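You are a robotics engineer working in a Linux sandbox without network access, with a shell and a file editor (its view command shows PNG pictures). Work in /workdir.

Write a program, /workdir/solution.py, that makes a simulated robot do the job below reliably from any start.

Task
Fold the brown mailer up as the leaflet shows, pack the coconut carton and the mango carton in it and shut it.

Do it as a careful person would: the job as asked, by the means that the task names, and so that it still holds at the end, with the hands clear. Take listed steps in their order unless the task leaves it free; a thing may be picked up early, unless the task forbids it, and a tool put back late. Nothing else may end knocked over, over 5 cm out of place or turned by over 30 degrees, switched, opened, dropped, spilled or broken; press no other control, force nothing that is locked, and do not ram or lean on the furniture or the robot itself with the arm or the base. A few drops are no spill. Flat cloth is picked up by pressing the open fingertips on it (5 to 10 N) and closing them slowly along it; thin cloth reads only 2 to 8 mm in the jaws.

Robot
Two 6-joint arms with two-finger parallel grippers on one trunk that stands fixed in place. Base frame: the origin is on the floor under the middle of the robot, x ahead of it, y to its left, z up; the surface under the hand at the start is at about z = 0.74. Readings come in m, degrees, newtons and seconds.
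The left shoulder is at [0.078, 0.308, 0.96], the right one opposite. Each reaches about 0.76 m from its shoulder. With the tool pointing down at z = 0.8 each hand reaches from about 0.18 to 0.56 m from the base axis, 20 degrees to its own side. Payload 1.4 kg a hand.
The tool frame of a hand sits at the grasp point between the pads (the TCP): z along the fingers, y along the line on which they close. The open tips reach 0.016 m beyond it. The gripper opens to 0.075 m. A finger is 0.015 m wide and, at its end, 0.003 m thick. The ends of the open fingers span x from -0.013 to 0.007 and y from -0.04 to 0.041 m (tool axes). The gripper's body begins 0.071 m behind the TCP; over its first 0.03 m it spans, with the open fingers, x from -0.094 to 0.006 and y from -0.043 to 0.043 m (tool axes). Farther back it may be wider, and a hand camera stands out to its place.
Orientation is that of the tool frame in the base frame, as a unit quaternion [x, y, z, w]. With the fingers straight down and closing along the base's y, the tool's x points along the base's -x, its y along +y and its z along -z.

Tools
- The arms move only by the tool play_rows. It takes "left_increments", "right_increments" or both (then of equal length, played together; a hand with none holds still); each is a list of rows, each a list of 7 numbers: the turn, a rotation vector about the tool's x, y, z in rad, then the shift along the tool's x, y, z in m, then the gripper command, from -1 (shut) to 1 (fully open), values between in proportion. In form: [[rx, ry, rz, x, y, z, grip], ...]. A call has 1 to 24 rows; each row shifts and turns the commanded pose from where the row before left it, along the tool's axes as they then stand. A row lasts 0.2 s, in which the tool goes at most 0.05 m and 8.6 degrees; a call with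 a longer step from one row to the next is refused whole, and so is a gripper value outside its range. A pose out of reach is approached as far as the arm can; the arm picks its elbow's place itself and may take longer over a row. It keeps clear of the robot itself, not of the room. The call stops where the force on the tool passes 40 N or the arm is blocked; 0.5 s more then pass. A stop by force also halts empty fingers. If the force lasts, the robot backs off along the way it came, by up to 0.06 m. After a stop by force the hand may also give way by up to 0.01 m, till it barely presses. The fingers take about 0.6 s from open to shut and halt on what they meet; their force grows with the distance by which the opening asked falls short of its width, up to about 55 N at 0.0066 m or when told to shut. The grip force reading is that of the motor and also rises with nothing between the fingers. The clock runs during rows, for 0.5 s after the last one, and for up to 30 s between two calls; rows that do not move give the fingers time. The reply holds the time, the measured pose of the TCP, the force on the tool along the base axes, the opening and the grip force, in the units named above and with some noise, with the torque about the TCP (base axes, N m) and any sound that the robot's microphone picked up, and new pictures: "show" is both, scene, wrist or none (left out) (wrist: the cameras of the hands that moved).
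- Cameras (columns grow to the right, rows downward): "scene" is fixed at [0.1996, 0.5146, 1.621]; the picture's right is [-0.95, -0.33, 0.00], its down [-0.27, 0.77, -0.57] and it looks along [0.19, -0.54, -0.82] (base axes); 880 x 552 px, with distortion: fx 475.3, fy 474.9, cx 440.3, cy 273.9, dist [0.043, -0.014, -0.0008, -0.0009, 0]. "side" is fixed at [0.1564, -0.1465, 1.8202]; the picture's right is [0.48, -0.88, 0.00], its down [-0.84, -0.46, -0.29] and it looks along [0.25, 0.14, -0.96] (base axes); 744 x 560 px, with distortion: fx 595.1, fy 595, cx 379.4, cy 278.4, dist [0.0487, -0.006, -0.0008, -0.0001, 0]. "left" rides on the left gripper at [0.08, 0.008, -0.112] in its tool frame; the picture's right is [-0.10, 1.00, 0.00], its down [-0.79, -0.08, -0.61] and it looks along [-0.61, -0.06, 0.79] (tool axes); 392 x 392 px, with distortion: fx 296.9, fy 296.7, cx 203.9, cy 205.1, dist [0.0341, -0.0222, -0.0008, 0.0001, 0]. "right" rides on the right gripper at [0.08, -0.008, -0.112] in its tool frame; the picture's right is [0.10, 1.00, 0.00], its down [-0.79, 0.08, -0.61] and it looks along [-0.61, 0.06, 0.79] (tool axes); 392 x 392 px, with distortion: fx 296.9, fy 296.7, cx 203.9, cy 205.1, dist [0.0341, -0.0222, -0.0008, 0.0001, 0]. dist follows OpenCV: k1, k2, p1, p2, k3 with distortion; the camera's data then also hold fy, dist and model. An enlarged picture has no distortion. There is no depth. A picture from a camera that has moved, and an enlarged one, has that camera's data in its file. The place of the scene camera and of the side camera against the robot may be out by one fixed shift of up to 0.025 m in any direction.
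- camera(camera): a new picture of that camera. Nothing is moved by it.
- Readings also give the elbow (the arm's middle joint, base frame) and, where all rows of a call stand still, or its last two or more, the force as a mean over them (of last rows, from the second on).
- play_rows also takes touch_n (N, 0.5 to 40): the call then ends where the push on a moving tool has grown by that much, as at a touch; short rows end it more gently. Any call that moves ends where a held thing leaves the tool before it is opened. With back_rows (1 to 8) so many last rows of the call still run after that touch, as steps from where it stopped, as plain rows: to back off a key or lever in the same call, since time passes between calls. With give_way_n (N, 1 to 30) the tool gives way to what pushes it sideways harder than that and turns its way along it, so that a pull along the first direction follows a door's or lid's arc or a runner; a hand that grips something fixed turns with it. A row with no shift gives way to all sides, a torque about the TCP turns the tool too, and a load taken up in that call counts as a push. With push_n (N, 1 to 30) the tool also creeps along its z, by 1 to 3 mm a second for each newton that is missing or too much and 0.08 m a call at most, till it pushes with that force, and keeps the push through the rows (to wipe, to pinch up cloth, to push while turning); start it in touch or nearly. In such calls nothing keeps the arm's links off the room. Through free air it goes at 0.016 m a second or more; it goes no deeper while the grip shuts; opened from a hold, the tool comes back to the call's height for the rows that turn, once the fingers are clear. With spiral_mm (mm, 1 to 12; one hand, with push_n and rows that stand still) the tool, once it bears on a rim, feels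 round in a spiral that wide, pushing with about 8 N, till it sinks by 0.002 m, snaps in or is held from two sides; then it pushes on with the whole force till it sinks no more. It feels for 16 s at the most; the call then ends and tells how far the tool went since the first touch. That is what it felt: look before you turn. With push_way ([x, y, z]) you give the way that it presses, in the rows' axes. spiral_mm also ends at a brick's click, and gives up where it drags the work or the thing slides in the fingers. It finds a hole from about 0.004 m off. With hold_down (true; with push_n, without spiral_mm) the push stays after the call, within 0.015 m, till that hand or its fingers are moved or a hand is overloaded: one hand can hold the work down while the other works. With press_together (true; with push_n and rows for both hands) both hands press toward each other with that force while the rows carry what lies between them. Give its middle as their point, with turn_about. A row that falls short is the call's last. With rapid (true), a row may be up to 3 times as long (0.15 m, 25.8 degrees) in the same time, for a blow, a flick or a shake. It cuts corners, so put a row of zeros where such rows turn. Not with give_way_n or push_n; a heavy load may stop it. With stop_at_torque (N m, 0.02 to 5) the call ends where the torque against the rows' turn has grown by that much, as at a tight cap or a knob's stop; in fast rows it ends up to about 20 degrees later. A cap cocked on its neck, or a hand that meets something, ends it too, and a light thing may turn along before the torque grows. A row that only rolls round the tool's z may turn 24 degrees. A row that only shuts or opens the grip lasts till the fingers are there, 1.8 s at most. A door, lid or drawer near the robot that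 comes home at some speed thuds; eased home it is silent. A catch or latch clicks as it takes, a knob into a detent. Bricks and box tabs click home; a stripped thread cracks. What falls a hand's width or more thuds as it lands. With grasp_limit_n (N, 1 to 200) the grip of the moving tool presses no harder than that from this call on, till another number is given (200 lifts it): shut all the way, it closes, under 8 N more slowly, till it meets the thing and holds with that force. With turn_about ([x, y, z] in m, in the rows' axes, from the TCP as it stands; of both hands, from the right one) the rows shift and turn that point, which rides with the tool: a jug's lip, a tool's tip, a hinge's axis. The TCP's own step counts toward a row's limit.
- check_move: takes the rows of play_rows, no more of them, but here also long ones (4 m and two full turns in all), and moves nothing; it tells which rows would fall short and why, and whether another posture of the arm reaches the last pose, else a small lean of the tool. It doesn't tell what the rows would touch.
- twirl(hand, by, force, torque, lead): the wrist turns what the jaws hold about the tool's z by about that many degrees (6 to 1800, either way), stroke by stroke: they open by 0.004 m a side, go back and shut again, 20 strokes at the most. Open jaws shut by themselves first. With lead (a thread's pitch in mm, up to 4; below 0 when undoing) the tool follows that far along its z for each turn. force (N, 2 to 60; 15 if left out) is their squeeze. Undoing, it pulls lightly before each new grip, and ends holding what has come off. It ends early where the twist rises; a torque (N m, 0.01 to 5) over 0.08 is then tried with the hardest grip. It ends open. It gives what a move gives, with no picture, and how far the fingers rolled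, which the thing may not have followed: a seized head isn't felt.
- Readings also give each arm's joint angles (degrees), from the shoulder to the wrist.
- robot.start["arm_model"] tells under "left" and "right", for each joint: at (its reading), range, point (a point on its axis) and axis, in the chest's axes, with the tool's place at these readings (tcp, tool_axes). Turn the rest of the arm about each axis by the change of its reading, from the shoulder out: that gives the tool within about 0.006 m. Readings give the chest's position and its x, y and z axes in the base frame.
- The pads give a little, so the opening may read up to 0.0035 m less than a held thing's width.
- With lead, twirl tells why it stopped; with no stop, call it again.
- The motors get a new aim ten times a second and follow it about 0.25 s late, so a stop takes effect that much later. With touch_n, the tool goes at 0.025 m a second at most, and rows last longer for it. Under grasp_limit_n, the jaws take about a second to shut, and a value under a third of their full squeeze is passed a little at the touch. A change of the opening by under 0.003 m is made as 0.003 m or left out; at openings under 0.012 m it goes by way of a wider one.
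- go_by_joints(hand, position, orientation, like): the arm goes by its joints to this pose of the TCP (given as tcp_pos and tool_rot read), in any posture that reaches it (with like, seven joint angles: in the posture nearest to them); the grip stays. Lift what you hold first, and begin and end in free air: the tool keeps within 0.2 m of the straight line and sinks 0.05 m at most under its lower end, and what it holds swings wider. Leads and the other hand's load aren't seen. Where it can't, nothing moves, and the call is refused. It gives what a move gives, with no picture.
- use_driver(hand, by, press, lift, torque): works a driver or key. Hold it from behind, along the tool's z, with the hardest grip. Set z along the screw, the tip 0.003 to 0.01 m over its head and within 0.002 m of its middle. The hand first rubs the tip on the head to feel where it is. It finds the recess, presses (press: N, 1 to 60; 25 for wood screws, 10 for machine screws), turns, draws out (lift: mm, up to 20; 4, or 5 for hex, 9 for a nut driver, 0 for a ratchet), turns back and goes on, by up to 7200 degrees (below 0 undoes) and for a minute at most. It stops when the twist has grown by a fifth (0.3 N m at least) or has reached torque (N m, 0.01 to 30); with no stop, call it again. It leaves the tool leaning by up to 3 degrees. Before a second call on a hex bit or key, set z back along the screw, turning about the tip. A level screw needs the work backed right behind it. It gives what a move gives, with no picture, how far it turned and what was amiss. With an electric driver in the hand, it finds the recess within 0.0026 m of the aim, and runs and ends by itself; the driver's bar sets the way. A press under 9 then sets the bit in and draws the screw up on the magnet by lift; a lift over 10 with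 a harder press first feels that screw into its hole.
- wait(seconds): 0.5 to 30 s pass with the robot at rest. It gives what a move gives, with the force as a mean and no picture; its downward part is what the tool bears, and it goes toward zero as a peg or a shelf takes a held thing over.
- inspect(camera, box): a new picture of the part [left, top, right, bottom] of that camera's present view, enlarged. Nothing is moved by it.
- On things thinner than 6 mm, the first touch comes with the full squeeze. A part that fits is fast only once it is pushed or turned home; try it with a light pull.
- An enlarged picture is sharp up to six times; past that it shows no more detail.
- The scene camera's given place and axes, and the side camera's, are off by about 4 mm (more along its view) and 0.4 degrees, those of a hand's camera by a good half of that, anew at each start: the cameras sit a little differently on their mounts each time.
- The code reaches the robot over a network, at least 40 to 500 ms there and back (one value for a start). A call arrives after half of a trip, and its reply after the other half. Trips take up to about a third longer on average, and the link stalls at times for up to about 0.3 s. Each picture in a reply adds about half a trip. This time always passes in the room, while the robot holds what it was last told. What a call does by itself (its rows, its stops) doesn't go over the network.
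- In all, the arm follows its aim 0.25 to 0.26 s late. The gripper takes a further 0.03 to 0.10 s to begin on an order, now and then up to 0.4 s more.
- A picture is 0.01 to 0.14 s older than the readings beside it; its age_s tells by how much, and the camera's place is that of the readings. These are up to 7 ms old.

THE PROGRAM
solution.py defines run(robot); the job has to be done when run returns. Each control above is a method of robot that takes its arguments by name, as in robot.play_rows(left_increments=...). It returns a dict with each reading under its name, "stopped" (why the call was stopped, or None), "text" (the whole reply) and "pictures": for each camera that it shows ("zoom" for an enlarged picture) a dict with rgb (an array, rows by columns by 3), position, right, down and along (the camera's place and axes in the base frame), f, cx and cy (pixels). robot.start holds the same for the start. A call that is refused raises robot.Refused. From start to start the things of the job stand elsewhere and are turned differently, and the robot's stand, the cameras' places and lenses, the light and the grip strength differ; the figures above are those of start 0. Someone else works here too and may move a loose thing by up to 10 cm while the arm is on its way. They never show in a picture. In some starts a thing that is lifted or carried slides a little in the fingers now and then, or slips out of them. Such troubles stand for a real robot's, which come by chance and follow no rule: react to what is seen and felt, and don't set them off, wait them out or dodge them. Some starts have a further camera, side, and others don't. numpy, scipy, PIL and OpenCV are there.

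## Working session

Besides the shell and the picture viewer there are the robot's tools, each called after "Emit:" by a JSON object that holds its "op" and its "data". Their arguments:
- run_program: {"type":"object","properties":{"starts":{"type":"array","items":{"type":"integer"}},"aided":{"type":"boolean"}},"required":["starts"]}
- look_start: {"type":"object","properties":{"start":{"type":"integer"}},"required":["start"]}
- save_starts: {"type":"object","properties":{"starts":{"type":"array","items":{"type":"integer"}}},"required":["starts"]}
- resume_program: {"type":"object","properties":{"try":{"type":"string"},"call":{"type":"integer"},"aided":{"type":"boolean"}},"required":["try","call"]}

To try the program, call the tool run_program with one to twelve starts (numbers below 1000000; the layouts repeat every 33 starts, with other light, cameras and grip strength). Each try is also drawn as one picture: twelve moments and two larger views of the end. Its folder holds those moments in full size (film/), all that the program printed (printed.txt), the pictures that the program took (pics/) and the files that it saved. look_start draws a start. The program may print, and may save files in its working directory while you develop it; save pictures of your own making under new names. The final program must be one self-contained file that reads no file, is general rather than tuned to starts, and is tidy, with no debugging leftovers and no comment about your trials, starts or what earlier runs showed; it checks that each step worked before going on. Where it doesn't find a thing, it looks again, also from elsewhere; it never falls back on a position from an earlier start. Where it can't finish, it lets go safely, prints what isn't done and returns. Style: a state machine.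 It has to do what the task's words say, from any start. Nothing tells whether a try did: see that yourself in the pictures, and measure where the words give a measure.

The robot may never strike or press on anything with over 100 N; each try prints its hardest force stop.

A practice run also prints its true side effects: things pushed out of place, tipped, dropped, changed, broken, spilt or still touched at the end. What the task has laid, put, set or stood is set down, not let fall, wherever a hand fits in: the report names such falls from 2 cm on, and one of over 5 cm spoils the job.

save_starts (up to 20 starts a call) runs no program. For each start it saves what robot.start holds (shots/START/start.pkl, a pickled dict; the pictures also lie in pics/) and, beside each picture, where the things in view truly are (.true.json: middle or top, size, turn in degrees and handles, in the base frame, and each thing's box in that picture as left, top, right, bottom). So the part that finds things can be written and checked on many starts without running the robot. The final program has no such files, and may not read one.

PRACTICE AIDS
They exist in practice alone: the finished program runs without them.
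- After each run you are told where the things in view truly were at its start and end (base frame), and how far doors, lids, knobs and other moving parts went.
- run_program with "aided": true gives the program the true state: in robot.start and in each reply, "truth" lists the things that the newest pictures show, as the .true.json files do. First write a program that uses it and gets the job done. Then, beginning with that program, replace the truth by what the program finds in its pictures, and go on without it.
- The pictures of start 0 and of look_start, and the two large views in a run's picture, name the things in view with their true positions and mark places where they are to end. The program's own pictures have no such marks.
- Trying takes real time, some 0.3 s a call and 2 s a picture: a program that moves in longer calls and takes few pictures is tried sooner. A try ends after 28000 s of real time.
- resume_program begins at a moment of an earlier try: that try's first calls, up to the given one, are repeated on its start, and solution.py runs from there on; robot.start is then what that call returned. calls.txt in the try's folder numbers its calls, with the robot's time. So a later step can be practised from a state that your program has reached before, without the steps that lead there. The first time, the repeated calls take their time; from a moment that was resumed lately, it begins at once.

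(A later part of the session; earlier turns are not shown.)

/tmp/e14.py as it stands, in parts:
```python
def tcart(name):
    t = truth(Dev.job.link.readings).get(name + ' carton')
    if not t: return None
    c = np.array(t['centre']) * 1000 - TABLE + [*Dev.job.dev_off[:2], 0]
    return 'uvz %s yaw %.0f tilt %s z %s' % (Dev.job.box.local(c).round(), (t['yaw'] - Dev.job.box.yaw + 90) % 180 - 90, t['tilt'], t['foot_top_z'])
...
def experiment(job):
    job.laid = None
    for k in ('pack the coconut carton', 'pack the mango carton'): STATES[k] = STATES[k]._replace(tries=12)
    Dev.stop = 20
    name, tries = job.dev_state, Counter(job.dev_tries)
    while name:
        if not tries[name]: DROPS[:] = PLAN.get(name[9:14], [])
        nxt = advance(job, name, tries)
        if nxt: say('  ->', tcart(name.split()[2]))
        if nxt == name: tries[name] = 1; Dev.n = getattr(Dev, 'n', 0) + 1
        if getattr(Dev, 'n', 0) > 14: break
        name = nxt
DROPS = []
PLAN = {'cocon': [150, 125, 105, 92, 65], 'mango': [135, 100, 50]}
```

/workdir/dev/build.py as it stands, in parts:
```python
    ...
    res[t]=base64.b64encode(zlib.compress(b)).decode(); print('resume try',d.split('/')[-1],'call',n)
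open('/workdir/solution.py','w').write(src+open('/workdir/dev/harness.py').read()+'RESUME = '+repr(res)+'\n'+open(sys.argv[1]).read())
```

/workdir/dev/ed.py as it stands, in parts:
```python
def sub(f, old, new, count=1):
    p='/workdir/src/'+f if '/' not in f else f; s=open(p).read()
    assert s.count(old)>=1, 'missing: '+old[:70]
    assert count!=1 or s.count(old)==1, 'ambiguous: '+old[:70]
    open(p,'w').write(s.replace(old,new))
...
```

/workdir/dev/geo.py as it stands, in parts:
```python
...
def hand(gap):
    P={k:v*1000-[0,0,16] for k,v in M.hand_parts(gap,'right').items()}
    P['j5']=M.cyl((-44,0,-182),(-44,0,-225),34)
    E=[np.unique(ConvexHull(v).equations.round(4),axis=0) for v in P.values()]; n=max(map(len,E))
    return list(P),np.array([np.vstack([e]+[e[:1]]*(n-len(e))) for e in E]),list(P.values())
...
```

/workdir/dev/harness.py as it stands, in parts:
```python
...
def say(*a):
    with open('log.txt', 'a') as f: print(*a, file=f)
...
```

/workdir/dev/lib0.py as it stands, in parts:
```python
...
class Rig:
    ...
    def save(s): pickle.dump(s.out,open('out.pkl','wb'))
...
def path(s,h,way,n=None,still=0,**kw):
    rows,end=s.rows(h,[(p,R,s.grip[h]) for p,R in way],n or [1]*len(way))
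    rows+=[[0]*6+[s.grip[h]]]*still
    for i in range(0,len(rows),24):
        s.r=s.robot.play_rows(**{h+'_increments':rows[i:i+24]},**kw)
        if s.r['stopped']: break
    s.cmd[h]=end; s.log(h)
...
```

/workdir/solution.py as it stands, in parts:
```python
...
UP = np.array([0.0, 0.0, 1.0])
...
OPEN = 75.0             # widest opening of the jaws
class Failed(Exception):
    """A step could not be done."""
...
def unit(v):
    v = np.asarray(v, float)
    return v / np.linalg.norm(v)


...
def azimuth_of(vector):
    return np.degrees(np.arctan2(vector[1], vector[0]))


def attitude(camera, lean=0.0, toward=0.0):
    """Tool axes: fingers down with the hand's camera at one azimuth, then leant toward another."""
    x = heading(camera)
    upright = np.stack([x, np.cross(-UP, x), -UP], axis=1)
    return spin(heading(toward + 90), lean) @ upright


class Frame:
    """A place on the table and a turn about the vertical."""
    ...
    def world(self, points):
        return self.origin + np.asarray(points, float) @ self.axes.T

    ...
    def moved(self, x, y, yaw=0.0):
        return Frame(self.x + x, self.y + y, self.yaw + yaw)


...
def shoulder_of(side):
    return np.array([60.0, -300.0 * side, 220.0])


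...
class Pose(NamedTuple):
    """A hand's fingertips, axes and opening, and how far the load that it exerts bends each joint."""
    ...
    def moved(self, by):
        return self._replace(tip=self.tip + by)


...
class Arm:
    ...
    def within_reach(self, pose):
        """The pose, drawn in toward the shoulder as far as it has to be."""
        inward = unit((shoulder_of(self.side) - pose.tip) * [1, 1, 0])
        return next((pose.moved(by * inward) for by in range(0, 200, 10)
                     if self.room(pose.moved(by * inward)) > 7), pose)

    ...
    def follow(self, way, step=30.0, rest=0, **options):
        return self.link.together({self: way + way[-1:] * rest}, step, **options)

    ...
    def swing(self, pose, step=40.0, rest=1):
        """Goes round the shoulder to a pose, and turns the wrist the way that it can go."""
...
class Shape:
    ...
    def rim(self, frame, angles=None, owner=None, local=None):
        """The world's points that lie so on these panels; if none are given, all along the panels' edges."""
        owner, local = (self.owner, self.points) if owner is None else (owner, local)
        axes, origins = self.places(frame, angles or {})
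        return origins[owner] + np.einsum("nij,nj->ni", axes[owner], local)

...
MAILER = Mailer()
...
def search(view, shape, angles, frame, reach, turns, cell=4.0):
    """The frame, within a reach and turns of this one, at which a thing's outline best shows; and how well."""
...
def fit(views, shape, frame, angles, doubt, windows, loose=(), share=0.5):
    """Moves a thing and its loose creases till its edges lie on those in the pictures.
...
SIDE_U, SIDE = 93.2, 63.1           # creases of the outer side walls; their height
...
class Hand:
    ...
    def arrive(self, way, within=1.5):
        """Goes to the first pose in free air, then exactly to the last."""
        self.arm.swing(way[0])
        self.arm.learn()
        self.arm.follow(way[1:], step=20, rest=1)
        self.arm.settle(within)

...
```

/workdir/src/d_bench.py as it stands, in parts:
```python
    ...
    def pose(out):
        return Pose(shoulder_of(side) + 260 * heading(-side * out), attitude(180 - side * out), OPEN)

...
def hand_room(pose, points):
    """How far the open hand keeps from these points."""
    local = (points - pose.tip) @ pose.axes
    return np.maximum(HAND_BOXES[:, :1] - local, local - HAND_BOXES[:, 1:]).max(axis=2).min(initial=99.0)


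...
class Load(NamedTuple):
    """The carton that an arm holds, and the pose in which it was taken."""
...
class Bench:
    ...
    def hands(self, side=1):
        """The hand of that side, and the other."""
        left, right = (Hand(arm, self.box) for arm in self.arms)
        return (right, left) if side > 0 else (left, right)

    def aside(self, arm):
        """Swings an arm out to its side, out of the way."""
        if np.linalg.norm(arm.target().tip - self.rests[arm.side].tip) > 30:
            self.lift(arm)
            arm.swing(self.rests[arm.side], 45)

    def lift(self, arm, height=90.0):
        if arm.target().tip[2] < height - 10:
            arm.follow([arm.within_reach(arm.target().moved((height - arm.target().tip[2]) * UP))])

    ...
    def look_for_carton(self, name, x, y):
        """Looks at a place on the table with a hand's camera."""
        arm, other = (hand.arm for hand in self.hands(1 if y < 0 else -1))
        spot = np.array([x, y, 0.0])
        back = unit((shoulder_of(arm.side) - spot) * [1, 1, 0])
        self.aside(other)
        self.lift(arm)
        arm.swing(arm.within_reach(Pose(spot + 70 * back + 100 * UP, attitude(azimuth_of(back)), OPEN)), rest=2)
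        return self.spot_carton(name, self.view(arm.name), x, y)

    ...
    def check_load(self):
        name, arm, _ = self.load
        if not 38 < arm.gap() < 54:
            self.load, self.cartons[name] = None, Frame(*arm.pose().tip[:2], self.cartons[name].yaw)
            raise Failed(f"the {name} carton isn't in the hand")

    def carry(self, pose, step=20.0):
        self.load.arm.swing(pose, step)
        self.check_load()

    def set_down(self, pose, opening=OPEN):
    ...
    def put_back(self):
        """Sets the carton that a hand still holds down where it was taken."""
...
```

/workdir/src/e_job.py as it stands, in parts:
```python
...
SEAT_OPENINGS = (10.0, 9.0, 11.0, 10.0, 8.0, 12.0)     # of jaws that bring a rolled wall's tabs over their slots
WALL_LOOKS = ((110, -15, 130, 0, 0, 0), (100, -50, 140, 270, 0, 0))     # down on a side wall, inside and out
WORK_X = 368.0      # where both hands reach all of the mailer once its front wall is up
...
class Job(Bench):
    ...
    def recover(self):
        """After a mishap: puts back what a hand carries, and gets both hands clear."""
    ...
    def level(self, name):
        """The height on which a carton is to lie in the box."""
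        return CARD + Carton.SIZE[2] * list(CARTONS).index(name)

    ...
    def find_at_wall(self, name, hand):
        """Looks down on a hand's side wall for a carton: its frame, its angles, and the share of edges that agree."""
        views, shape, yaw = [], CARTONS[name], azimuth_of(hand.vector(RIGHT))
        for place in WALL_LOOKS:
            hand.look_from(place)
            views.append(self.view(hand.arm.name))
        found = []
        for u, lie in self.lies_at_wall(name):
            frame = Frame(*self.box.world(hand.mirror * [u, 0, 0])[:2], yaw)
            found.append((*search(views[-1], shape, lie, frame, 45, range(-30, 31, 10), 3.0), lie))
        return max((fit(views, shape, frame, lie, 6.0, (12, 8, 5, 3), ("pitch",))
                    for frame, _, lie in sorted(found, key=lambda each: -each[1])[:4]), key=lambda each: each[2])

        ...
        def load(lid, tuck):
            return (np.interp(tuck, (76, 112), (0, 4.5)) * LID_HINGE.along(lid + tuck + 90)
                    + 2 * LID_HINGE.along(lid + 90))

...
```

```bash
cd /workdir && cut -c1-220 runs/104_start732438/log.txt | head -80
```

```text
18 pack the coconut carton #544 1203s
  took coconut left (0, 0) gap 45.2
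  DROP at 150
  TROUBLE the coconut carton isn't in the hand #561
  look L [389 -4 -88] off -2 4 -0.5 a0.56  
  -> uvz [-152.   -8.   10.] yaw -1 tilt 0 z [0.74, 0.761]
18 pack the coconut carton (again) #571 1264s
  at wall coconut [-151.   -7.] z 14 yaw 180 {'pitch': 3, 'level': 0} a0.71 | true uvz [-152.   -8.   10.] yaw -1 tilt 0 z [0.74, 0.761] 1s
  retrieved None uvz [-262.  -24.   10.] yaw 1 tilt 0 z [0.74, 0.761]
  took coconut left (0, 0) gap 45.2
  DROP at 125
#606 1343s l tip -123 -15 96 |e 2 -1 2 |F -1 -2 0 |g 60 heard: thud [369 -104 1 -90/0] back=90 beL=90 feL=90 front=90 inL=90 inR=92 outL=90 topL=90 topR=88
  TROUBLE the coconut carton isn't in the hand #608
  look L [367 -118 -92] off -2 1 -0.6 a0.65  
  look L [367 -118 -92] off -2 1 -0.6 a0.65  
  -> uvz [-239.   -8.   10.] yaw 5 tilt 0 z [0.74, 0.761]
18 pack the coconut carton (again) #622 1377s
#627 1389s l tip -76 -42 135 |e -13 -8 5 |F -3 -4 -1 |g 75 left hand out of reach, approached as far as the arm can: row 9 (row 9: the arm would meet the other arm; short by 0.003 m and 6.0 degrees) [406 -140 1 -90/0] fe
  at wall coconut [-194.   -2.] z 11 yaw -175 {'pitch': 0, 'level': 0} a0.18 | true uvz [-239.   -8.   10.] yaw 5 tilt 0 z [0.74, 0.761] 1s
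  retrieved None uvz [-239.   -8.   10.] yaw 5 tilt 0 z [0.74, 0.761]
  took coconut left (0, 0) gap 45.2
  took coconut left (0, 0) gap 45.2
  DROP at 105
  TROUBLE the coconut carton isn't in the hand #668
#674 1487s l tip -62 -8 140 |e -2 0 -50 |F 1 0 -1 |g 32 left hand out of reach, approached as far as the arm can: row 4 (row 4: joint 4 at its end (1 is at the shoulder); short by 0.01 m and 0.0 degrees) [406 -141 1 -90/
  look R [401 -145 -90] off -2 0 0.5 a0.66 *lid=0/8 
  look R [401 -145 -90] off -2 0 0.5 a0.66 *lid=0/8 
  -> uvz [-135.  -23.   43.] yaw 0 tilt 41 z [0.74, 0.827]
18 pack the coconut carton (again) #685 1505s
  at wall coconut [-128.  -20.] z 13 yaw -177 {'pitch': 3, 'level': 0} a0.86 | true uvz [-127.  -20.   10.] yaw 3 tilt 0 z [0.74, 0.761] 1s
  retrieved None uvz [-259.  -22.   10.] yaw 0 tilt 0 z [0.74, 0.761]
  took coconut left (0, 0) gap 45.2
  DROP at 92
#723 1584s l tip -89 -10 96 |e -29 -2 2 |F -0 -1 -0 |g 41 left hand out of reach, approached as far as the arm can: row 1 (row 1: joint 4 at its end (1 is at the shoulder); short by 0.017 m and 1.0 degrees) [424 -166 1 -
  TROUBLE the coconut carton isn't in the hand #724
#730 1601s l tip -91 -11 102 |e -2 -1 -88 |F -2 -2 0 |g 32 left hand out of reach, approached as far as the arm can: row 1 (row 1: joint 4 at its end (1 is at the shoulder); short by 0.009 m and 1.0 degrees) [424 -166 1 
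  look R [419 -171 -92] off -2 -0 0.1 a0.64 *lid=0/9 
  look R [419 -171 -92] off -2 -0 0.1 a0.64 *lid=0/9 
  -> uvz [-121.  -30.   49.] yaw 0 tilt 51 z [0.74, 0.838]
18 pack the coconut carton (again) #741 1616s
  at wall coconut [-120.  -30.] z 49 yaw 180 {'pitch': -51, 'level': 0} a0.84 | true uvz [-121.  -30.   49.] yaw 0 tilt 51 z [0.74, 0.837] 1s
  retrieved None uvz [-259.  -23.   10.] yaw 0 tilt 0 z [0.74, 0.761]
  took coconut left (0, 0) gap 45.2
  DROP at 65
#778 1693s l tip -124 -11 94 |e -59 -3 0 |F -1 -2 -1 |g 45 left hand out of reach, approached as far as the arm can: row 3 (row 3: joint 4 at its end (1 is at the shoulder); short by 0.01 m and 0.0 degrees) [433 -171 1 -
#779 1694s l tip -126 -14 94 |e -61 -6 -0 |F -3 -3 0 |g 45 left hand out of reach, approached as far as the arm can: row 1 (row 1: joint 4 at its end (1 is at the shoulder); short by 0.028 m and 1.0 degrees) 
#780 1695s l tip -124 -15 94 |e -64 -7 0 |F 0 1 -1 |g 50 left hand out of reach, approached as far as the arm can: row 1 (row 1: joint 4 at its end (1 is at the shoulder); short by 0.015 m and 0.0 degrees) [433 -171 1 -9
  TROUBLE the coconut carton isn't in the hand #781
#787 1712s l tip -127 -17 98 |e -2 -2 -92 |F 2 2 -1 |g 32 left hand out of reach, approached as far as the arm can: row 1 (row 1: joint 4 at its end (1 is at the shoulder); short by 0.009 m and 1.0 degrees) [433 -171 1 -
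  look R [428 -177 -96] off -3 -1 0.7 a0.63  
  -> uvz [-133.  -39.   44.] yaw 1 tilt 43 z [0.74, 0.829]
18 pack the coconut carton (again) #794 1721s
  at wall coconut [-135.  -39.] z 44 yaw -178 {'pitch': -43, 'level': 0} a0.94 | true uvz [-133.  -39.   44.] yaw 1 tilt 43 z [0.74, 0.829] 1s
  retrieved None uvz [-257.  -20.   10.] yaw 0 tilt 0 z [0.74, 0.761]
  took coconut left (0, 0) gap 45.2
#829 1797s l tip -145 -14 97 |e -85 -6 3 |F -1 -2 -0 |g 45 left hand out of reach, approached as far as the arm can: row 2 (row 2: joint 4 at its end (1 is at the shoulder); short by 0.012 m and 0.0 degrees) [432 -183 1 
#831 1799s l tip -141 -13 97 |e -141 -11 3 |F -1 -1 0 |g 45 left hand out of reach, approached as far as the arm can: row 1 (row 1: joint 4 at its end (1 is at the shoulder); short by 0.016 m and 0.0 degrees) 
#833 1802s l tip -141 -15 93 |e -141 -14 55 |F 0 1 -0 |g 45 left hand out of reach, approached as far as the arm can: row 1 (row 1: joint 4 at its end (1 is at the shoulder); short by 0.01 m and 1.0 degrees) 
#834 1803s l tip -138 -15 93 |e -138 -14 72 |F -0 1 -0 |g 45 left hand out of reach, approached as far as the arm can: row 1 (row 1: joint 4 at its end (1 is at the shoulder); short by 0.005 m and 0.0 degrees) 
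#835 1804s l tip -132 -13 90 |e -132 -12 84 |F 0 -1 1 |g 45 left hand out of reach, approached as far as the arm can: row 2 (row 2: joint 4 at its end (1 is at the shoulder); short by 0.003 m and 0.0 degrees) 
#837 1807s l tip -131 -15 91 |e -131 -9 -19 |F 0 -1 1 |g 55 left hand out of reach, approached as far as the arm can: row 1 (row 1: joint 4 at its end (1 is at the shoulder); short by 0.012 m and 0.0 degrees) 
  look L [428 -189 -100] off -2 -1 -0.9 a0.56 *lid=0/10 
  -> uvz [-144.  -27.   41.] yaw 2 tilt 38 z [0.74, 0.823]
18 pack the coconut carton (again) #842 1813s
  TROUBLE the coconut carton isn't to be seen #868
  look L [428 -189 -100] off 110 -221 -21.9 a0.09! *lid=0/13 
  TROUBLE the mailer isn't to be seen where it was #879
  -> uvz [-351. -153.   23.] yaw -89 tilt 90 z [0.74, 0.786]
18 pack the coconut carton (again) #887 1907s
#904 1948s l tip -666 -528 219 |e -0 2 -1 |F 1 0 -2 |g 75 heard: thud, thud [352 71 -671 -58/101] 
  TROUBLE the coconut carton isn't to be seen #912
  look L [428 -189 -100] off 78 -255 -40.9 a0.07!  
  TROUBLE the mailer isn't to be seen where it was #922
  -> uvz [-351. -153.   23.] yaw -89 tilt 90 z [0.74, 0.786]
18 pack the coconut carton (again) #930 2002s
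  TROUBLE the coconut carton isn't to be seen #955
  look L [428 -189 -100] off 78 -255 -40.9 a0.07!  
  TROUBLE the mailer isn't to be seen where it was #965
  -> uvz [-351. -153.   23.] yaw -89 tilt 90 z [0.74, 0.786]
18 pack the coconut carton (again) #973 2095s
```

View /workdir/runs/104_start732438/film.png

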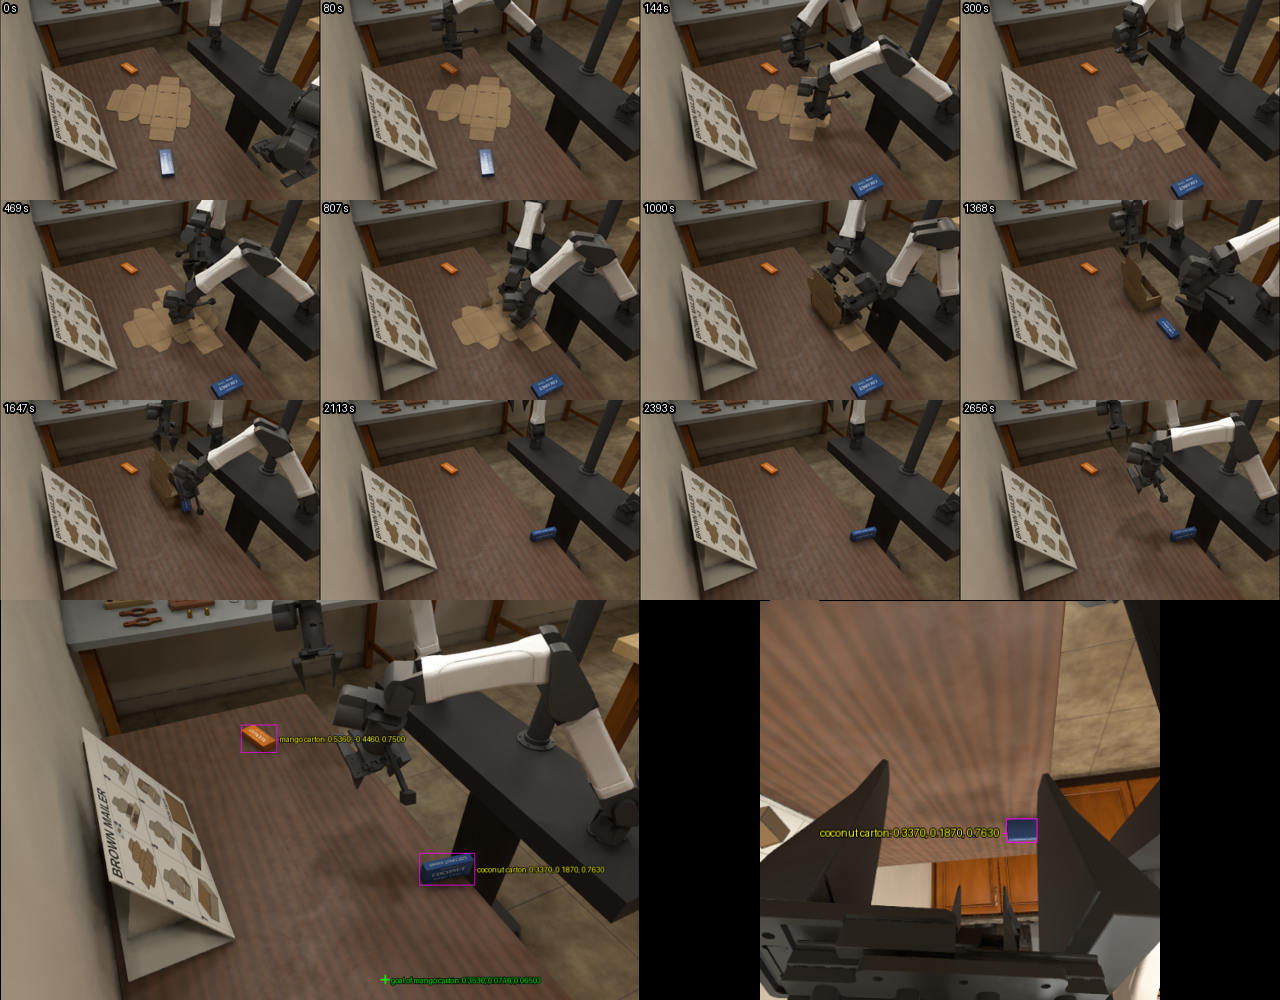

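```bash
cd /workdir && awk '/^#(54[5-9]|5[5-9][0-9]|6[0-3][0-9]) /' runs/104_start732438/full.txt | sed -E 's/ (back|be[LR]|fe[LR]|front|in[LR]|out[LR]|top[LR])=[-0-9]+//g' | cut -c1-150
```

```text
#545 1209s r tip 563 -239 207 |e 3 136 -13 |F -1 -0 -1 |g 74  [392 9 1 -89/0]
#546 1212s r tip 560 -376 220 |e -0 -1 0 |F -2 1 -1 |g 74  [392 9 1 -89/0]
#547 1215s l tip -356 3 98 |e 0 -0 -2 |F 0 -3 -0 |g 75  [392 9 1 -89/0]
#549 1217s l tip -367 71 52 |e 1 -0 -1 |F 1 -4 0 |g 75  [392 9 1 -89/0]
#550 1219s l tip -369 72 33 |e -1 0 -1 |F -0 -0 1 |g 75  [392 9 1 -89/0]
#552 1221s l tip -369 71 9 |e -0 -1 1 |F 1 1 2 |g 75  [392 9 1 -89/0]
#553 1226s l tip -370 72 8 |e -1 0 -0 |F 0 -2 0 |g 45  [392 9 1 -89/0]
#554 1227s l tip -370 71 38 |e -1 -1 -2 |F -0 2 -1 |g 45  [392 9 1 -89/0]
#555 1231s l tip -270 -26 39 |e 0 -1 -1 |F 1 1 -2 |g 45  [392 9 1 -89/0]
#556 1234s l tip -179 -21 40 |e 1 -1 -0 |F -1 -1 -0 |g 45  [392 9 1 -89/0]
#557 1235s l tip -177 -17 95 |e -1 1 1 |F 1 -0 -2 |g 45  [392 9 1 -89/0]
#558 1236s l tip -149 -15 95 |e 1 1 1 |F -2 -2 -0 |g 45  [392 9 1 -89/0]
#559 1238s l tip -149 -17 95 |e 0 -1 1 |F -1 -2 -0 |g 60  [393 -3 1 -87/0]
#560 1240s l tip -59 -9 95 |e 1 -1 1 |F -3 -3 1 |g 36  [393 -3 1 -87/0]
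#561 1243s l tip -59 -9 95 |e 1 -1 1 |F -2 -2 0 |g 1  [393 -3 1 -87/0]
#562 1249s r tip 360 -29 183 |e 160 1 13 |F -1 -1 -0 |g 74  [393 -3 1 -87/0]
#563 1252s r tip 200 -28 169 |e -0 2 -1 |F 0 -3 -0 |g 74  [393 -3 1 -87/0]
#564 1253s l tip -59 -9 95 |e 1 -1 1 |F -1 -1 0 |g 1  [393 -3 1 -87/0]
#565 1255s l tip -59 -10 95 |e 1 -2 1 |F -0 -1 0 |g 32  [393 -3 1 -87/0]
#566 1257s l tip -60 -6 187 |e -0 2 -3 |F -0 -1 -1 |g 32  [393 -3 1 -87/0]
#567 1259s l tip -203 -31 169 |e -3 -1 -1 |F -1 1 0 |g 75  [393 -3 1 -87/0]
#568 1261s l tip -203 -31 169 |e -3 -1 -1 |F -0 1 -0 |g 75  [393 -3 1 -87/0]
#570 1264s l tip -160 -61 149 |e -0 -1 -1 |F 0 2 0 |g 75  [393 -3 1 -87/0]
#572 1267s l tip -110 -16 129 |e -0 -1 -1 |F -1 -2 -0 |g 75  [393 -3 1 -87/0]
#574 1272s l tip -101 -49 139 |e -1 1 -1 |F 2 2 -0 |g 75  [393 -2 1 -87/0]
#576 1277s l tip -42 -14 131 |e -2 1 1 |F -3 -2 1 |g 75  [369 -105 1 -90/0] lid=2 wL=-3
#578 1281s l tip -72 -44 138 |e -2 1 -2 |F 1 2 0 |g 75  [369 -104 1 -90/0]
#580 1285s l tip -154 -6 129 |e -2 1 -1 |F 1 2 -1 |g 75  [369 -104 1 -90/0]
#581 1287s l tip -151 -8 32 |e -0 -1 1 |F -1 1 1 |g 75  [369 -104 1 -90/0]
#582 1288s l tip -151 -8 12 |e 0 -1 1 |F -1 1 1 |g 75  [369 -104 1 -90/0]
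#583 1293s l tip -151 -8 11 |e 0 -1 -1 |F -0 -1 3 |g 45  [369 -104 1 -90/0]
#584 1294s l tip -150 -8 18 |e 1 -1 0 |F -1 -1 -2 |g 45  [369 -104 1 -90/0]
#585 1298s l tip -258 -20 17 |e 2 -0 -0 |F 1 2 -1 |g 45  [369 -104 1 -90/0]
#586 1299s l tip -261 -20 35 |e -1 0 -1 |F -0 -0 -2 |g 45  [369 -104 1 -90/0]
#587 1301s l tip -261 -22 17 |e -1 -2 -1 |F -0 -0 2 |g 45  [369 -104 1 -90/0]
#588 1303s l tip -264 -22 7 |e -4 -2 3 |F 1 -1 13 |g 45  [369 -104 1 -90/0]
#589 1306s l tip -264 -22 8 |e -4 -2 4 |F 1 -0 -0 |g 55  [369 -104 1 -90/0]
#590 1308s l tip -261 -23 107 |e -1 2 1 |F -0 -0 -1 |g 55  [369 -104 1 -90/0]
#592 1315s r tip 546 -254 207 |e 6 138 -13 |F -1 -1 -1 |g 74  [369 -104 1 -90/0]
#593 1317s r tip 540 -392 221 |e 0 -0 1 |F -2 0 -2 |g 74  [369 -104 1 -90/0]
#594 1321s l tip -276 -88 101 |e -3 0 1 |F 1 2 0 |g 73  [369 -104 1 -90/0]
#596 1325s l tip -263 -22 53 |e -1 -1 0 |F -0 -2 1 |g 73  [369 -104 1 -90/0]
#597 1326s l tip -261 -21 35 |e 1 -0 1 |F -0 -0 1 |g 73  [369 -104 1 -90/0]
#599 1328s l tip -260 -20 8 |e 2 1 -0 |F -0 -1 1 |g 73  [369 -104 1 -90/0]
#600 1333s l tip -260 -20 8 |e 2 1 -0 |F -0 -0 3 |g 45  [369 -104 1 -90/0]
#601 1335s l tip -263 -21 39 |e -1 0 -1 |F -0 1 -2 |g 45  [369 -104 1 -90/0]
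#602 1336s l tip -271 -25 40 |e -1 0 -0 |F 1 2 -2 |g 45  [369 -104 1 -90/0]
#603 1338s l tip -177 -21 40 |e 3 -1 0 |F -2 -1 0 |g 45  [369 -104 1 -90/0]
#604 1340s l tip -176 -19 92 |e -0 -1 -2 |F -1 0 -2 |g 45  [369 -104 1 -90/0]
#605 1341s l tip -123 -12 96 |e 2 1 2 |F -1 -2 -2 |g 45  [369 -104 1 -90/0]
#606 1343s l tip -123 -15 96 |e 2 -1 2 |F -1 -2 0 |g 60 heard: thud [369 -104 1 -90/0]
#607 1345s l tip -58 -6 97 |e 2 2 3 |F -1 -1 2 |g 36  [370 -119 1 -92/0] lid=2
#608 1348s l tip -59 -8 96 |e 1 -0 2 |F -2 -1 1 |g 0  [370 -119 1 -92/0]
#609 1354s r tip 359 -40 182 |e 159 -10 12 |F 0 1 1 |g 74  [370 -119 1 -92/0]
#610 1356s r tip 200 -29 170 |e 0 1 -0 |F 0 -2 -0 |g 74  [372 -115 1 -91/0]
#611 1357s l tip -59 -9 96 |e 1 -1 2 |F -1 -1 -0 |g 0  [372 -115 1 -91/0]
#612 1359s l tip -59 -9 96 |e 1 -1 2 |F 0 -0 1 |g 32  [372 -115 1 -91/0]
#613 1362s l tip -60 -7 191 |e 0 1 1 |F -3 -2 -2 |g 32  [372 -115 1 -91/0]
#614 1364s l tip -202 -29 169 |e -2 1 -1 |F 0 2 -0 |g 75  [372 -115 1 -91/0]
#615 1366s l tip -202 -29 169 |e -2 1 -1 |F -0 2 1 |g 75  [372 -115 1 -91/0]
#617 1368s l tip -160 -60 152 |e -0 -0 2 |F -0 2 1 |g 75  [372 -115 1 -91/0]
#619 1374s l tip -201 -30 170 |e -1 -0 0 |F -1 -2 -0 |g 75  [372 -115 1 -91/0]
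#621 1377s l tip -161 -61 152 |e -1 -1 2 |F -1 -0 0 |g 75  [372 -115 1 -91/0]
#623 1381s l tip -115 -15 134 |e -5 0 4 |F -0 -0 1 |g 75  [399 -140 1 -86/0] lid=7
#625 1385s l tip -97 -50 138 |e 3 -0 -2 |F 3 3 0 |g 75  [401 -138 1 -87/0] lid=8
#627 1389s l tip -76 -42 135 |e -13 -8 5 |F -3 -4 -1 |g 75 left hand out of reach, approached as far as the arm can: row 9 (row 9: the arm would meet 
#630 1393s l tip -73 -44 138 |e -3 1 -2 |F 1 1 -0 |g 75  [406 -140 1 -90/0] lid=8
#633 1399s r tip 449 -199 207 |e -1 137 -13 |F -2 -1 -2 |g 74  [406 -140 1 -90/0] lid=8
#634 1402s r tip 449 -336 221 |e -1 -0 1 |F -1 0 -1 |g 74  [406 -140 1 -90/0] lid=8
#635 1404s l tip -217 -55 99 |e -2 -2 -1 |F 2 3 1 |g 75  [406 -140 1 -90/0] lid=8
#637 1410s l tip -658 -379 219 |e 2 -2 -1 |F 1 0 -1 |g 75  [406 -140 1 -90/0] 
#639 1416s l tip -271 -71 100 |e 0 -2 0 |F -0 -0 0 |g 75  [406 -140 1 -90/0] lid=8
```

```bash
cd /workdir && cat > /tmp/p3.py <<'EOF'
import sys; sys.path.insert(0,'/workdir/dev')
from ed import *
sub('e_job.py','''WALL_LOOKS = ((110, -15, 130, 0, 0, 0), (100, -50, 140, 270, 0, 0))     # down on a side wall, inside and out''',
'''WALL_LOOKS = ((140, -20, 125, 0, 0, 0), (45, -15, 125, 0, 0, 0))    # down on a side wall's outside, and its inside''')
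sub('e_job.py','''search(views[-1], shape, lie, frame, 45, range(-30, 31, 10), 3.0), lie))
        return max((fit(views, shape, frame, lie, 6.0, (12, 8, 5, 3), ("pitch",))''',
'''search(views[int(u < SIDE_U)], shape, lie, frame, 45, range(-30, 31, 10), 3.0), lie))
        return max((fit(views, shape, frame, lie, 6.0, (12, 8, 5, 3), ("pitch",), 0.2)''')
sub('d_bench.py','''        back = unit((shoulder_of(arm.side) - spot) * [1, 1, 0])
        self.aside(other)
        self.lift(arm)
        arm.swing(arm.within_reach(Pose(spot + 70 * back + 100 * UP, attitude(azimuth_of(back)), OPEN)), rest=2)
''','''        back, card = unit((shoulder_of(arm.side) - spot) * [1, 1, 0]), MAILER.rim(self.box, self.angles)
        poses = [arm.within_reach(Pose(spot + by * back + (65 + by / 2) * UP, attitude(azimuth_of(back)), OPEN))
                 for by in range(70, 231, 40)]
        self.aside(other)
        self.lift(arm)
        arm.swing(max(poses, key=lambda pose: min(hand_room(pose, card), 30)), rest=2)
''')
sub('d_bench.py','''        self.load.arm.swing(pose, step)
        self.check_load()
''','''        stop = self.load.arm.swing(pose, step)
        self.check_load()
        if stop and np.linalg.norm(self.load.arm.pose().tip - pose.tip) > 15:
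            raise Failed(f"the {self.load.name} carton can't be carried there")
''')
EOF
python /tmp/p3.py
sed -i 's/^EXTRA = ((40.*/EXTRA = ()/; s/^PLAN = .*/PLAN = {"cocon": [110, 80, 60], "mango": [120, 85, 45]}/' /tmp/e14.py
python - <<'EOF'
s=open('/tmp/e14.py').read()
s=s.replace("        if getattr(Dev, 'n', 0) > 14: break","        if getattr(Dev, 'n', 0) > 9: break")
s=s.replace("""        if nxt: say('  ->', tcart(name.split()[2]))
""","""        if nxt: say('  ->', tcart(name.split()[2]))
        if nxt != name and nxt and DROPS:
            # take it out again for a further drop
            who = name.split()[2]; side = -1 if who == 'coconut' else 1; hand = job.hands(side)[0]
            grip = hand.pose([0, -1, job.level(who) + 8], attitude(0), 58)
            hand.arrive([grip.moved(120 * UP), grip.moved(20 * UP)], 2.0); hand.arm.follow([grip], step=8, rest=1); hand.arm.grip(0, 8, grasp_limit_n=10)
            job.load = Load(who, hand.arm, hand.pose([290, -20, 8], attitude(0)))
            try: job.put_back()
            except Failed as e: say('  (taking out)', e); job.recover()
            else: job.cartons[who] = Frame(*job.box.world([side * 290, -20, 0])[:2], job.box.yaw); job.lift(hand.arm)
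            nxt = name
""")
open('/tmp/e14.py','w').write(s)
EOF
python dev/build.py /tmp/e14.py 103_start732438:18 103_start889504:18 103_start189389:18 103_start732455:18; python -c "import ast;ast.parse(open('/workdir/solution.py').read())"
```

```text
resume try 103_start732438 call 544
resume try 103_start889504 call 494
resume try 103_start189389 call 489
resume try 103_start732455 call 481
```

Emit:
{"op": "resume_program", "data": {"try": "103_start732438", "call": 544, "aided": true}}

```text
start 732438: the program ran to its end; ended at 1953 s after 365 calls; force stops 0; side effects: mango carton was dropped, not set down; mango carton was let fall 8 cm into its place; picture: runs/105_start732438/film.png
truly, at the start (base frame, m): brown mailer middle [0.466, -0.097, 0.741], turned -122.0 degrees; coconut carton middle [0.612, 0.204, 0.75], turned -109.0 degrees; brown mailer inside top [0.469, -0.099, 0.743], turned -122.0 degrees; mango carton middle [0.536, -0.446, 0.75], turned -73.0 degrees; brown mailer right inner wall middle [0.363, -0.262, 0.741], turned to 0.0 degrees (shut 90.0, open 0.0); brown mailer right wall top middle [0.382, -0.233, 0.741], turned to 0.0 degrees (shut 90.0, open 0.0); brown mailer right outer wall middle [0.4, -0.204, 0.741], turned to -0.0 degrees (shut 90.0, open 0.0)
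truly, at the end (base frame, m): brown mailer middle [0.46, -0.002, 0.741], turned -65.0 degrees; coconut carton middle [0.467, 0.003, 0.753], turned -65.0 degrees; brown mailer inside top [0.463, -0.001, 0.743], turned -65.0 degrees; mango carton middle [0.411, -0.133, 0.75], turned 97.0 degrees; brown mailer right wall top middle [0.498, -0.084, 0.805], turned to 87.5 degrees (shut 90.0, open 0.0); brown mailer right lid wing middle [0.557, -0.073, 0.86], turned to 0.0 degrees (shut 90.0, open 0.0); brown mailer left lid wing middle [0.468, 0.118, 0.86], turned to -0.6 degrees (shut 90.0, open 0.0); brown mailer right front ear middle [0.469, -0.098, 0.772], turned to 89.5 degrees (shut 90.0, open 0.0); brown mailer right outer wall middle [0.499, -0.087, 0.773], turned to 89.6 degrees (shut 90.0, open 0.0); brown mailer right inner wall middle [0.496, -0.081, 0.774], turned to 91.9 degrees (shut 90.0, open 0.0); brown mailer left wall top middle [0.422, 0.079, 0.805], turned to 89.7 degrees (shut 90.0, open 0.0); brown mailer right back ear middle [0.527, -0.071, 0.772], turned to 89.5 degrees (shut 90.0, open 0.0); brown mailer left outer wall middle [0.42, 0.082, 0.773], turned to 89.6 degrees (shut 90.0, open 0.0); brown mailer left front ear middle [0.393, 0.066, 0.772], turned to 89.5 degrees (shut 90.0, open 0.0); brown mailer left inner wall middle [0.423, 0.076, 0.774], turned to 89.6 degrees (shut 90.0, open 0.0); brown mailer left back ear middle [0.45, 0.093, 0.772], turned to 89.5 degrees (shut 90.0, open 0.0)
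truly, parts that move: brown mailer right inner wall turns from 90 (shut) to 0 (open) degrees: 0 at the start, 0 to 91.9 on the way, 91.9 at the end; brown mailer right wall top turns from 90 (shut) to 0 (open) degrees: 0 at the start, 0 to 87.6 on the way, 87.5 at the end; brown mailer right outer wall turns from 90 (shut) to 0 (open) degrees: -0 at the start, -0 to 89.6 on the way, 89.6 at the end; brown mailer left wall top turns from 90 (shut) to 0 (open) degrees: 89.9 at the start, 89.7 to 89.9 on the way, 89.7 at the end; brown mailer left lid wing turns from 90 (shut) to 0 (open) degrees: 0.6 at the start, -0.6 to 0.6 on the way, -0.6 at the end; brown mailer left front ear turns from 90 (shut) to 0 (open) degrees: 89.5 at the start, 89.5 to 89.5 on the way, 89.5 at the end; brown mailer right lid wing turns from 90 (shut) to 0 (open) degrees: 0 at the start, 0 to 0 on the way, 0 at the end; brown mailer left outer wall turns from 90 (shut) to 0 (open) degrees: 89.6 at the start, 89.6 to 89.6 on the way, 89.6 at the end
```

```bash
cd /workdir && cut -c1-200 runs/105_start732438/log.txt | head -90
```

```text
18 pack the coconut carton #544 1203s
  took coconut left (0, 0) gap 45.2
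  DROP at 110
  TROUBLE the coconut carton isn't in the hand #561
  look L [389 3 -89] off -1 2 -0.2 a0.58  
  -> uvz [-114.  -15.   51.] yaw 1 tilt 58 z [0.74, 0.843]
18 pack the coconut carton (again) #571 1263s
  at wall coconut [-115.  -14.] z 51 yaw -180 {'pitch': -58, 'level': 0} a0.97 | true uvz [-114.  -15.   51.] yaw 1 tilt 58 z [0.74, 0.843] 1s
  retrieved None uvz [-259.  -23.   10.] yaw 1 tilt 0 z [0.74, 0.761]
  took coconut left (0, 0) gap 45.2
  DROP at 80
  TROUBLE the coconut carton isn't in the hand #605
  look L [390 2 -90] off -1 0 -0.4 a0.65  
  -> uvz [-69. -12.  56.] yaw 1 tilt 62 z [0.743, 0.848]
18 pack the coconut carton (again) #615 1358s
  at wall coconut [-69. -12.] z 55 yaw -180 {'pitch': 60, 'level': 3} a0.64 | true uvz [-69. -12.  56.] yaw 1 tilt 62 z [0.743, 0.848] 1s
  TROUBLE something is in the left hand's way #624
  look L [390 2 -90] off -1 0 -0.5 a0.64  
  -> uvz [-69. -11.  55.] yaw 1 tilt 62 z [0.743, 0.848]
18 pack the coconut carton (again) #636 1389s
  at wall coconut [-69. -11.] z 55 yaw -179 {'pitch': 61, 'level': 3} a0.55 | true uvz [-69. -11.  55.] yaw 1 tilt 62 z [0.743, 0.848] 1s
  retrieved coconut uvz [-2. -4. 13.] yaw -0 tilt 0 z [0.743, 0.764]
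  look L [394 -5 -87] off -1 1 -0.2 a0.68  
  -> uvz [-9. -8. 13.] yaw -3 tilt 0 z [0.743, 0.764]
#667 1447s l tip 0 -6 105 |e -1 -0 1 |F 1 2 0 |g 27 STOP stopped in row 6 (left hand): the held thing left the tool; the comman  [406 -7 1 -85/0] back=89 beL=90 feL=90 front=89 inL=90 inR=92 outL=90 t
  (taking out) the coconut carton isn't in the hand
  TROUBLE the coconut carton isn't in the hand #668
#676 1460s l tip 1 -4 167 |e -1 2 -23 |F -2 -2 -2 |g 32 left hand out of reach, approached as far as the arm can: row 5 (row 5: joint 4 at its end (1 is at the shoulder); short by 0.007 m and 0.0 degr
18 pack the coconut carton (again) #678 1464s
  at wall coconut [4. 1.] z 19 yaw 2 {'pitch': 6, 'level': 3} a0.96 | true uvz [ 3.  1. 13.] yaw 4 tilt 0 z [0.743, 0.764] 1s
  retrieved coconut uvz [-0. -3. 13.] yaw 1 tilt 0 z [0.743, 0.764]
  look R [401 -14 -87] off -0 1 -0.1 a0.67  
  -> uvz [-10.  -9.  13.] yaw 1 tilt 0 z [0.743, 0.764]
18 pack the coconut carton (again) #716 1529s
  took coconut left (0, 0) gap 45.2
  DROP at 60
  TROUBLE the coconut carton isn't in the hand #734
#739 1583s l tip -4 -4 148 |e -4 -2 -42 |F 2 1 0 |g 32 left hand out of reach, approached as far as the arm can: row 5 (row 5: joint 4 at its end (1 is at the shoulder); short by 0.013 m and 0.0 degre
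  look R [404 -14 -86] off -1 1 0.2 a0.62  
  -> uvz [-55. -11.  49.] yaw -0 tilt 46 z [0.743, 0.835]
18 pack the coconut carton (again) #746 1592s
  at wall coconut [-57. -11.] z 49 yaw 179 {'pitch': 47, 'level': 3} a0.90 | true uvz [-55. -11.  49.] yaw -0 tilt 46 z [0.743, 0.835] 1s
  retrieved coconut uvz [ 3. -1. 13.] yaw 1 tilt 0 z [0.743, 0.764]
  look R [408 -18 -84] off -0 -0 -0.4 a0.70  
  -> uvz [-2. -5. 13.] yaw -1 tilt 0 z [0.743, 0.764]
19 pack the mango carton #770 1632s
  took mango right (0, 0) gap 45.2
  DROP at 120
#786 1672s r tip 118 -14 95 |e -1 -1 1 |F 0 -1 1 |g 60 heard: thud [460 -2 1 -65/0] back=89 beR=90 feL=90 feR=90 front=90 inR=92 outR=90 topL=90 topR=88
  TROUBLE the mango carton isn't in the hand #788
  look R [457 -8 -66] off -0 -2 -0.3 a0.73  
  look R [457 -8 -66] off -0 -2 -0.3 a0.73  
  -> uvz [ 98. -97.  10.] yaw -17 tilt 0 z [0.74, 0.761]
19 pack the mango carton (again) #802 1706s
  at wall mango [ -4. -37.] z 34 yaw 0 {'pitch': 0, 'level': 24} a0.32 | true uvz [ 98. -97.  10.] yaw -17 tilt 0 z [0.74, 0.761] 1s
  retrieved None uvz [ 98. -97.  10.] yaw -17 tilt 0 z [0.74, 0.761]
  TROUBLE the mango carton isn't under the hand #826
  look R [457 -8 -66] off -0 -1 -0.2 a0.76  
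  -> uvz [ 98. -97.  10.] yaw -17 tilt 0 z [0.74, 0.761]
19 pack the mango carton (again) #837 1788s
  at wall mango [ -3. -37.] z 34 yaw -0 {'pitch': 0, 'level': 24} a0.27 | true uvz [ 98. -97.  10.] yaw -17 tilt 0 z [0.74, 0.761] 1s
  retrieved None uvz [ 98. -97.  10.] yaw -17 tilt 0 z [0.74, 0.761]
  TROUBLE the mango carton isn't under the hand #862
  look R [457 -8 -66] off -1 -1 -0.3 a0.75  
  -> uvz [ 99. -97.  10.] yaw -17 tilt 0 z [0.74, 0.761]
19 pack the mango carton (again) #873 1870s
  at wall mango [  1. -37.] z 34 yaw 0 {'pitch': 0, 'level': 24} a0.40 | true uvz [ 99. -97.  10.] yaw -17 tilt 0 z [0.74, 0.761] 1s
  retrieved None uvz [ 99. -97.  10.] yaw -17 tilt 0 z [0.74, 0.761]
  TROUBLE the mango carton isn't under the hand #898
  look R [457 -8 -66] off -0 -1 -0.2 a0.76  
  -> uvz [ 99. -98.  10.] yaw -17 tilt 0 z [0.74, 0.761]
```

```bash
cd /workdir && awk '/^#(77[0-9]|78[0-9]|80[3-9]|81[0-9]|82[0-6]) /' runs/105_start732438/full.txt | sed -E 's/ (back|be[LR]|fe[LR]|front|in[LR]|out[LR]|top[LR])=[-0-9]+//g' | cut -c1-150; sed -n '805,826p' runs/105_start732438/calls.txt | grep -c camera; ls runs/105_start732438/pics | tail -50 | tr '\n' ' '
```

```text
#771 1638s l tip -621 -150 191 |e -9 183 -29 |F -2 -0 0 |g 70  [460 -2 1 -65/0]
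#772 1640s l tip -614 -332 220 |e -3 0 0 |F -2 -0 0 |g 73  [460 -2 1 -65/0]
#773 1644s r tip 419 12 100 |e 2 1 -0 |F 0 -0 2 |g 75  [460 -2 1 -65/0]
#775 1648s r tip 442 75 55 |e -0 1 2 |F -1 -4 0 |g 75  [460 -2 1 -65/0]
#776 1649s r tip 443 76 34 |e 1 1 -0 |F -1 -3 1 |g 75  [460 -2 1 -65/0]
#778 1651s r tip 444 77 8 |e 1 2 0 |F -0 -0 1 |g 75  [460 -2 1 -65/0]
#779 1656s r tip 445 77 7 |e 3 3 -1 |F 2 5 4 |g 45  [460 -2 1 -65/0]
#780 1658s r tip 444 75 39 |e 1 1 -1 |F 0 -1 -1 |g 45  [460 -2 1 -65/0]
#781 1664s r tip 289 -4 39 |e 19 21 -1 |F 0 3 -2 |g 45  [460 -2 1 -65/0]
#782 1665s r tip 269 -21 39 |e -1 4 -1 |F 0 3 -1 |g 45  [460 -2 1 -65/0]
#783 1667s r tip 179 -21 40 |e -1 -1 0 |F 1 -2 -0 |g 45  [460 -2 1 -65/0]
#784 1669s r tip 177 -18 94 |e 1 0 -0 |F -0 0 -2 |g 45  [460 -2 1 -65/0]
#785 1670s r tip 118 -12 95 |e -2 1 1 |F 1 -3 -0 |g 45  [460 -2 1 -65/0]
#786 1672s r tip 118 -14 95 |e -1 -1 1 |F 0 -1 1 |g 60 heard: thud [460 -2 1 -65/0]
#787 1674s r tip 59 -10 95 |e -1 -2 1 |F 0 0 1 |g 36  [460 -2 1 -65/0]
#788 1677s r tip 59 -10 95 |e -1 -2 1 |F 1 -2 -1 |g 0  [460 -2 1 -65/0]
#789 1678s r tip 59 -10 95 |e -1 -2 1 |F 0 -2 0 |g 0  [460 -2 1 -65/0]
#803 1710s r tip 140 -20 126 |e 0 0 1 |F 0 -2 1 |g 74  [460 -2 1 -65/0]
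#805 1713s r tip 43 -16 125 |e -2 -1 0 |F 0 -4 -2 |g 74  [460 -2 1 -65/0]
#808 1720s l tip -641 -40 206 |e 55 133 -14 |F 1 -1 -1 |g 73  [460 -2 1 -65/0]
#809 1723s l tip -697 -172 218 |e -1 2 -2 |F 1 -0 -1 |g 73  [460 -2 1 -65/0]
#810 1727s r tip 53 -144 100 |e 1 2 -0 |F 0 2 -1 |g 74  [460 -2 1 -65/0]
#812 1733s r tip 100 -97 52 |e 2 1 -1 |F 0 2 -1 |g 74  [460 -2 1 -65/0]
#813 1734s r tip 99 -97 34 |e 1 1 0 |F 1 0 1 |g 74  [460 -2 1 -65/0]
#815 1736s r tip 100 -93 92 |e 1 5 2 |F -0 1 -1 |g 74  [460 -2 1 -65/0]
#816 1742s r tip 98 -167 100 |e -1 1 0 |F 0 2 -1 |g 74  [460 -2 1 -65/0]
#818 1748s r tip 95 -97 53 |e -1 1 -0 |F 2 2 -1 |g 74  [460 -2 1 -65/0]
#819 1749s r tip 97 -97 35 |e 1 0 1 |F 0 0 1 |g 74  [460 -2 1 -65/0]
#821 1751s r tip 98 -94 91 |e 2 4 1 |F -0 0 -1 |g 74  [460 -2 1 -65/0]
#822 1756s r tip 95 -167 100 |e -2 1 -0 |F -0 1 -1 |g 74  [460 -2 1 -65/0]
#824 1762s r tip 96 -97 53 |e -0 -0 0 |F 1 2 -1 |g 74  [460 -2 1 -65/0]
#825 1764s r tip 96 -96 36 |e 0 1 2 |F 0 -0 1 |g 74  [460 -2 1 -65/0]
8
892_right.json 892_right.png 901_right.json 901_right.png 903_right.json 903_right.png 905_right.json 905_right.png 907_right.json 907_right.png 908_right.json 908_right.png 912_right.json 912_right.png 915_right.json 915_right.png 918_right.json 918_right.png 922_right.json 922_right.png 925_right.json 925_right.png 929_right.json 929_right.png 938_right.json 938_right.png 940_right.json 940_right.png 942_right.json 942_right.png 944_right.json 944_right.png 945_right.json 945_right.png 949_right.json 949_right.png 953_right.json 953_right.png 956_right.json 956_right.png 959_right.json 959_right.png 962_right.json 962_right.png 966_right.json 966_right.png 975_right.json 975_right.png 977_right.json 977_right.png 
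```

```bash
cd /workdir && ls runs/105_start732438/pics | grep -E '^8(0[4-9]|1[0-9]).*png' ; python - <<'EOF'
from PIL import Image
import glob
fs=[f'/workdir/runs/105_start732438/pics/{n}_right.png' for n in (804,806,811,814)]
ims=[Image.open(f) for f in fs]
W=Image.new('RGB',(392*4,392))
for i,m in enumerate(ims): W.paste(m,(392*i,0))
W.save('/tmp/v.png')
EOF
```

```text
808_right.png
810_right.png
812_left.png
814_left.pngTraceback (most recent call last):
  File "<stdin>", line 4, in <module>
    fp = builtins.open(filename, "rb")
FileNotFoundError: [Errno 2] No such file or directory: '/workdir/runs/105_start732438/pics/804_right.png'
```

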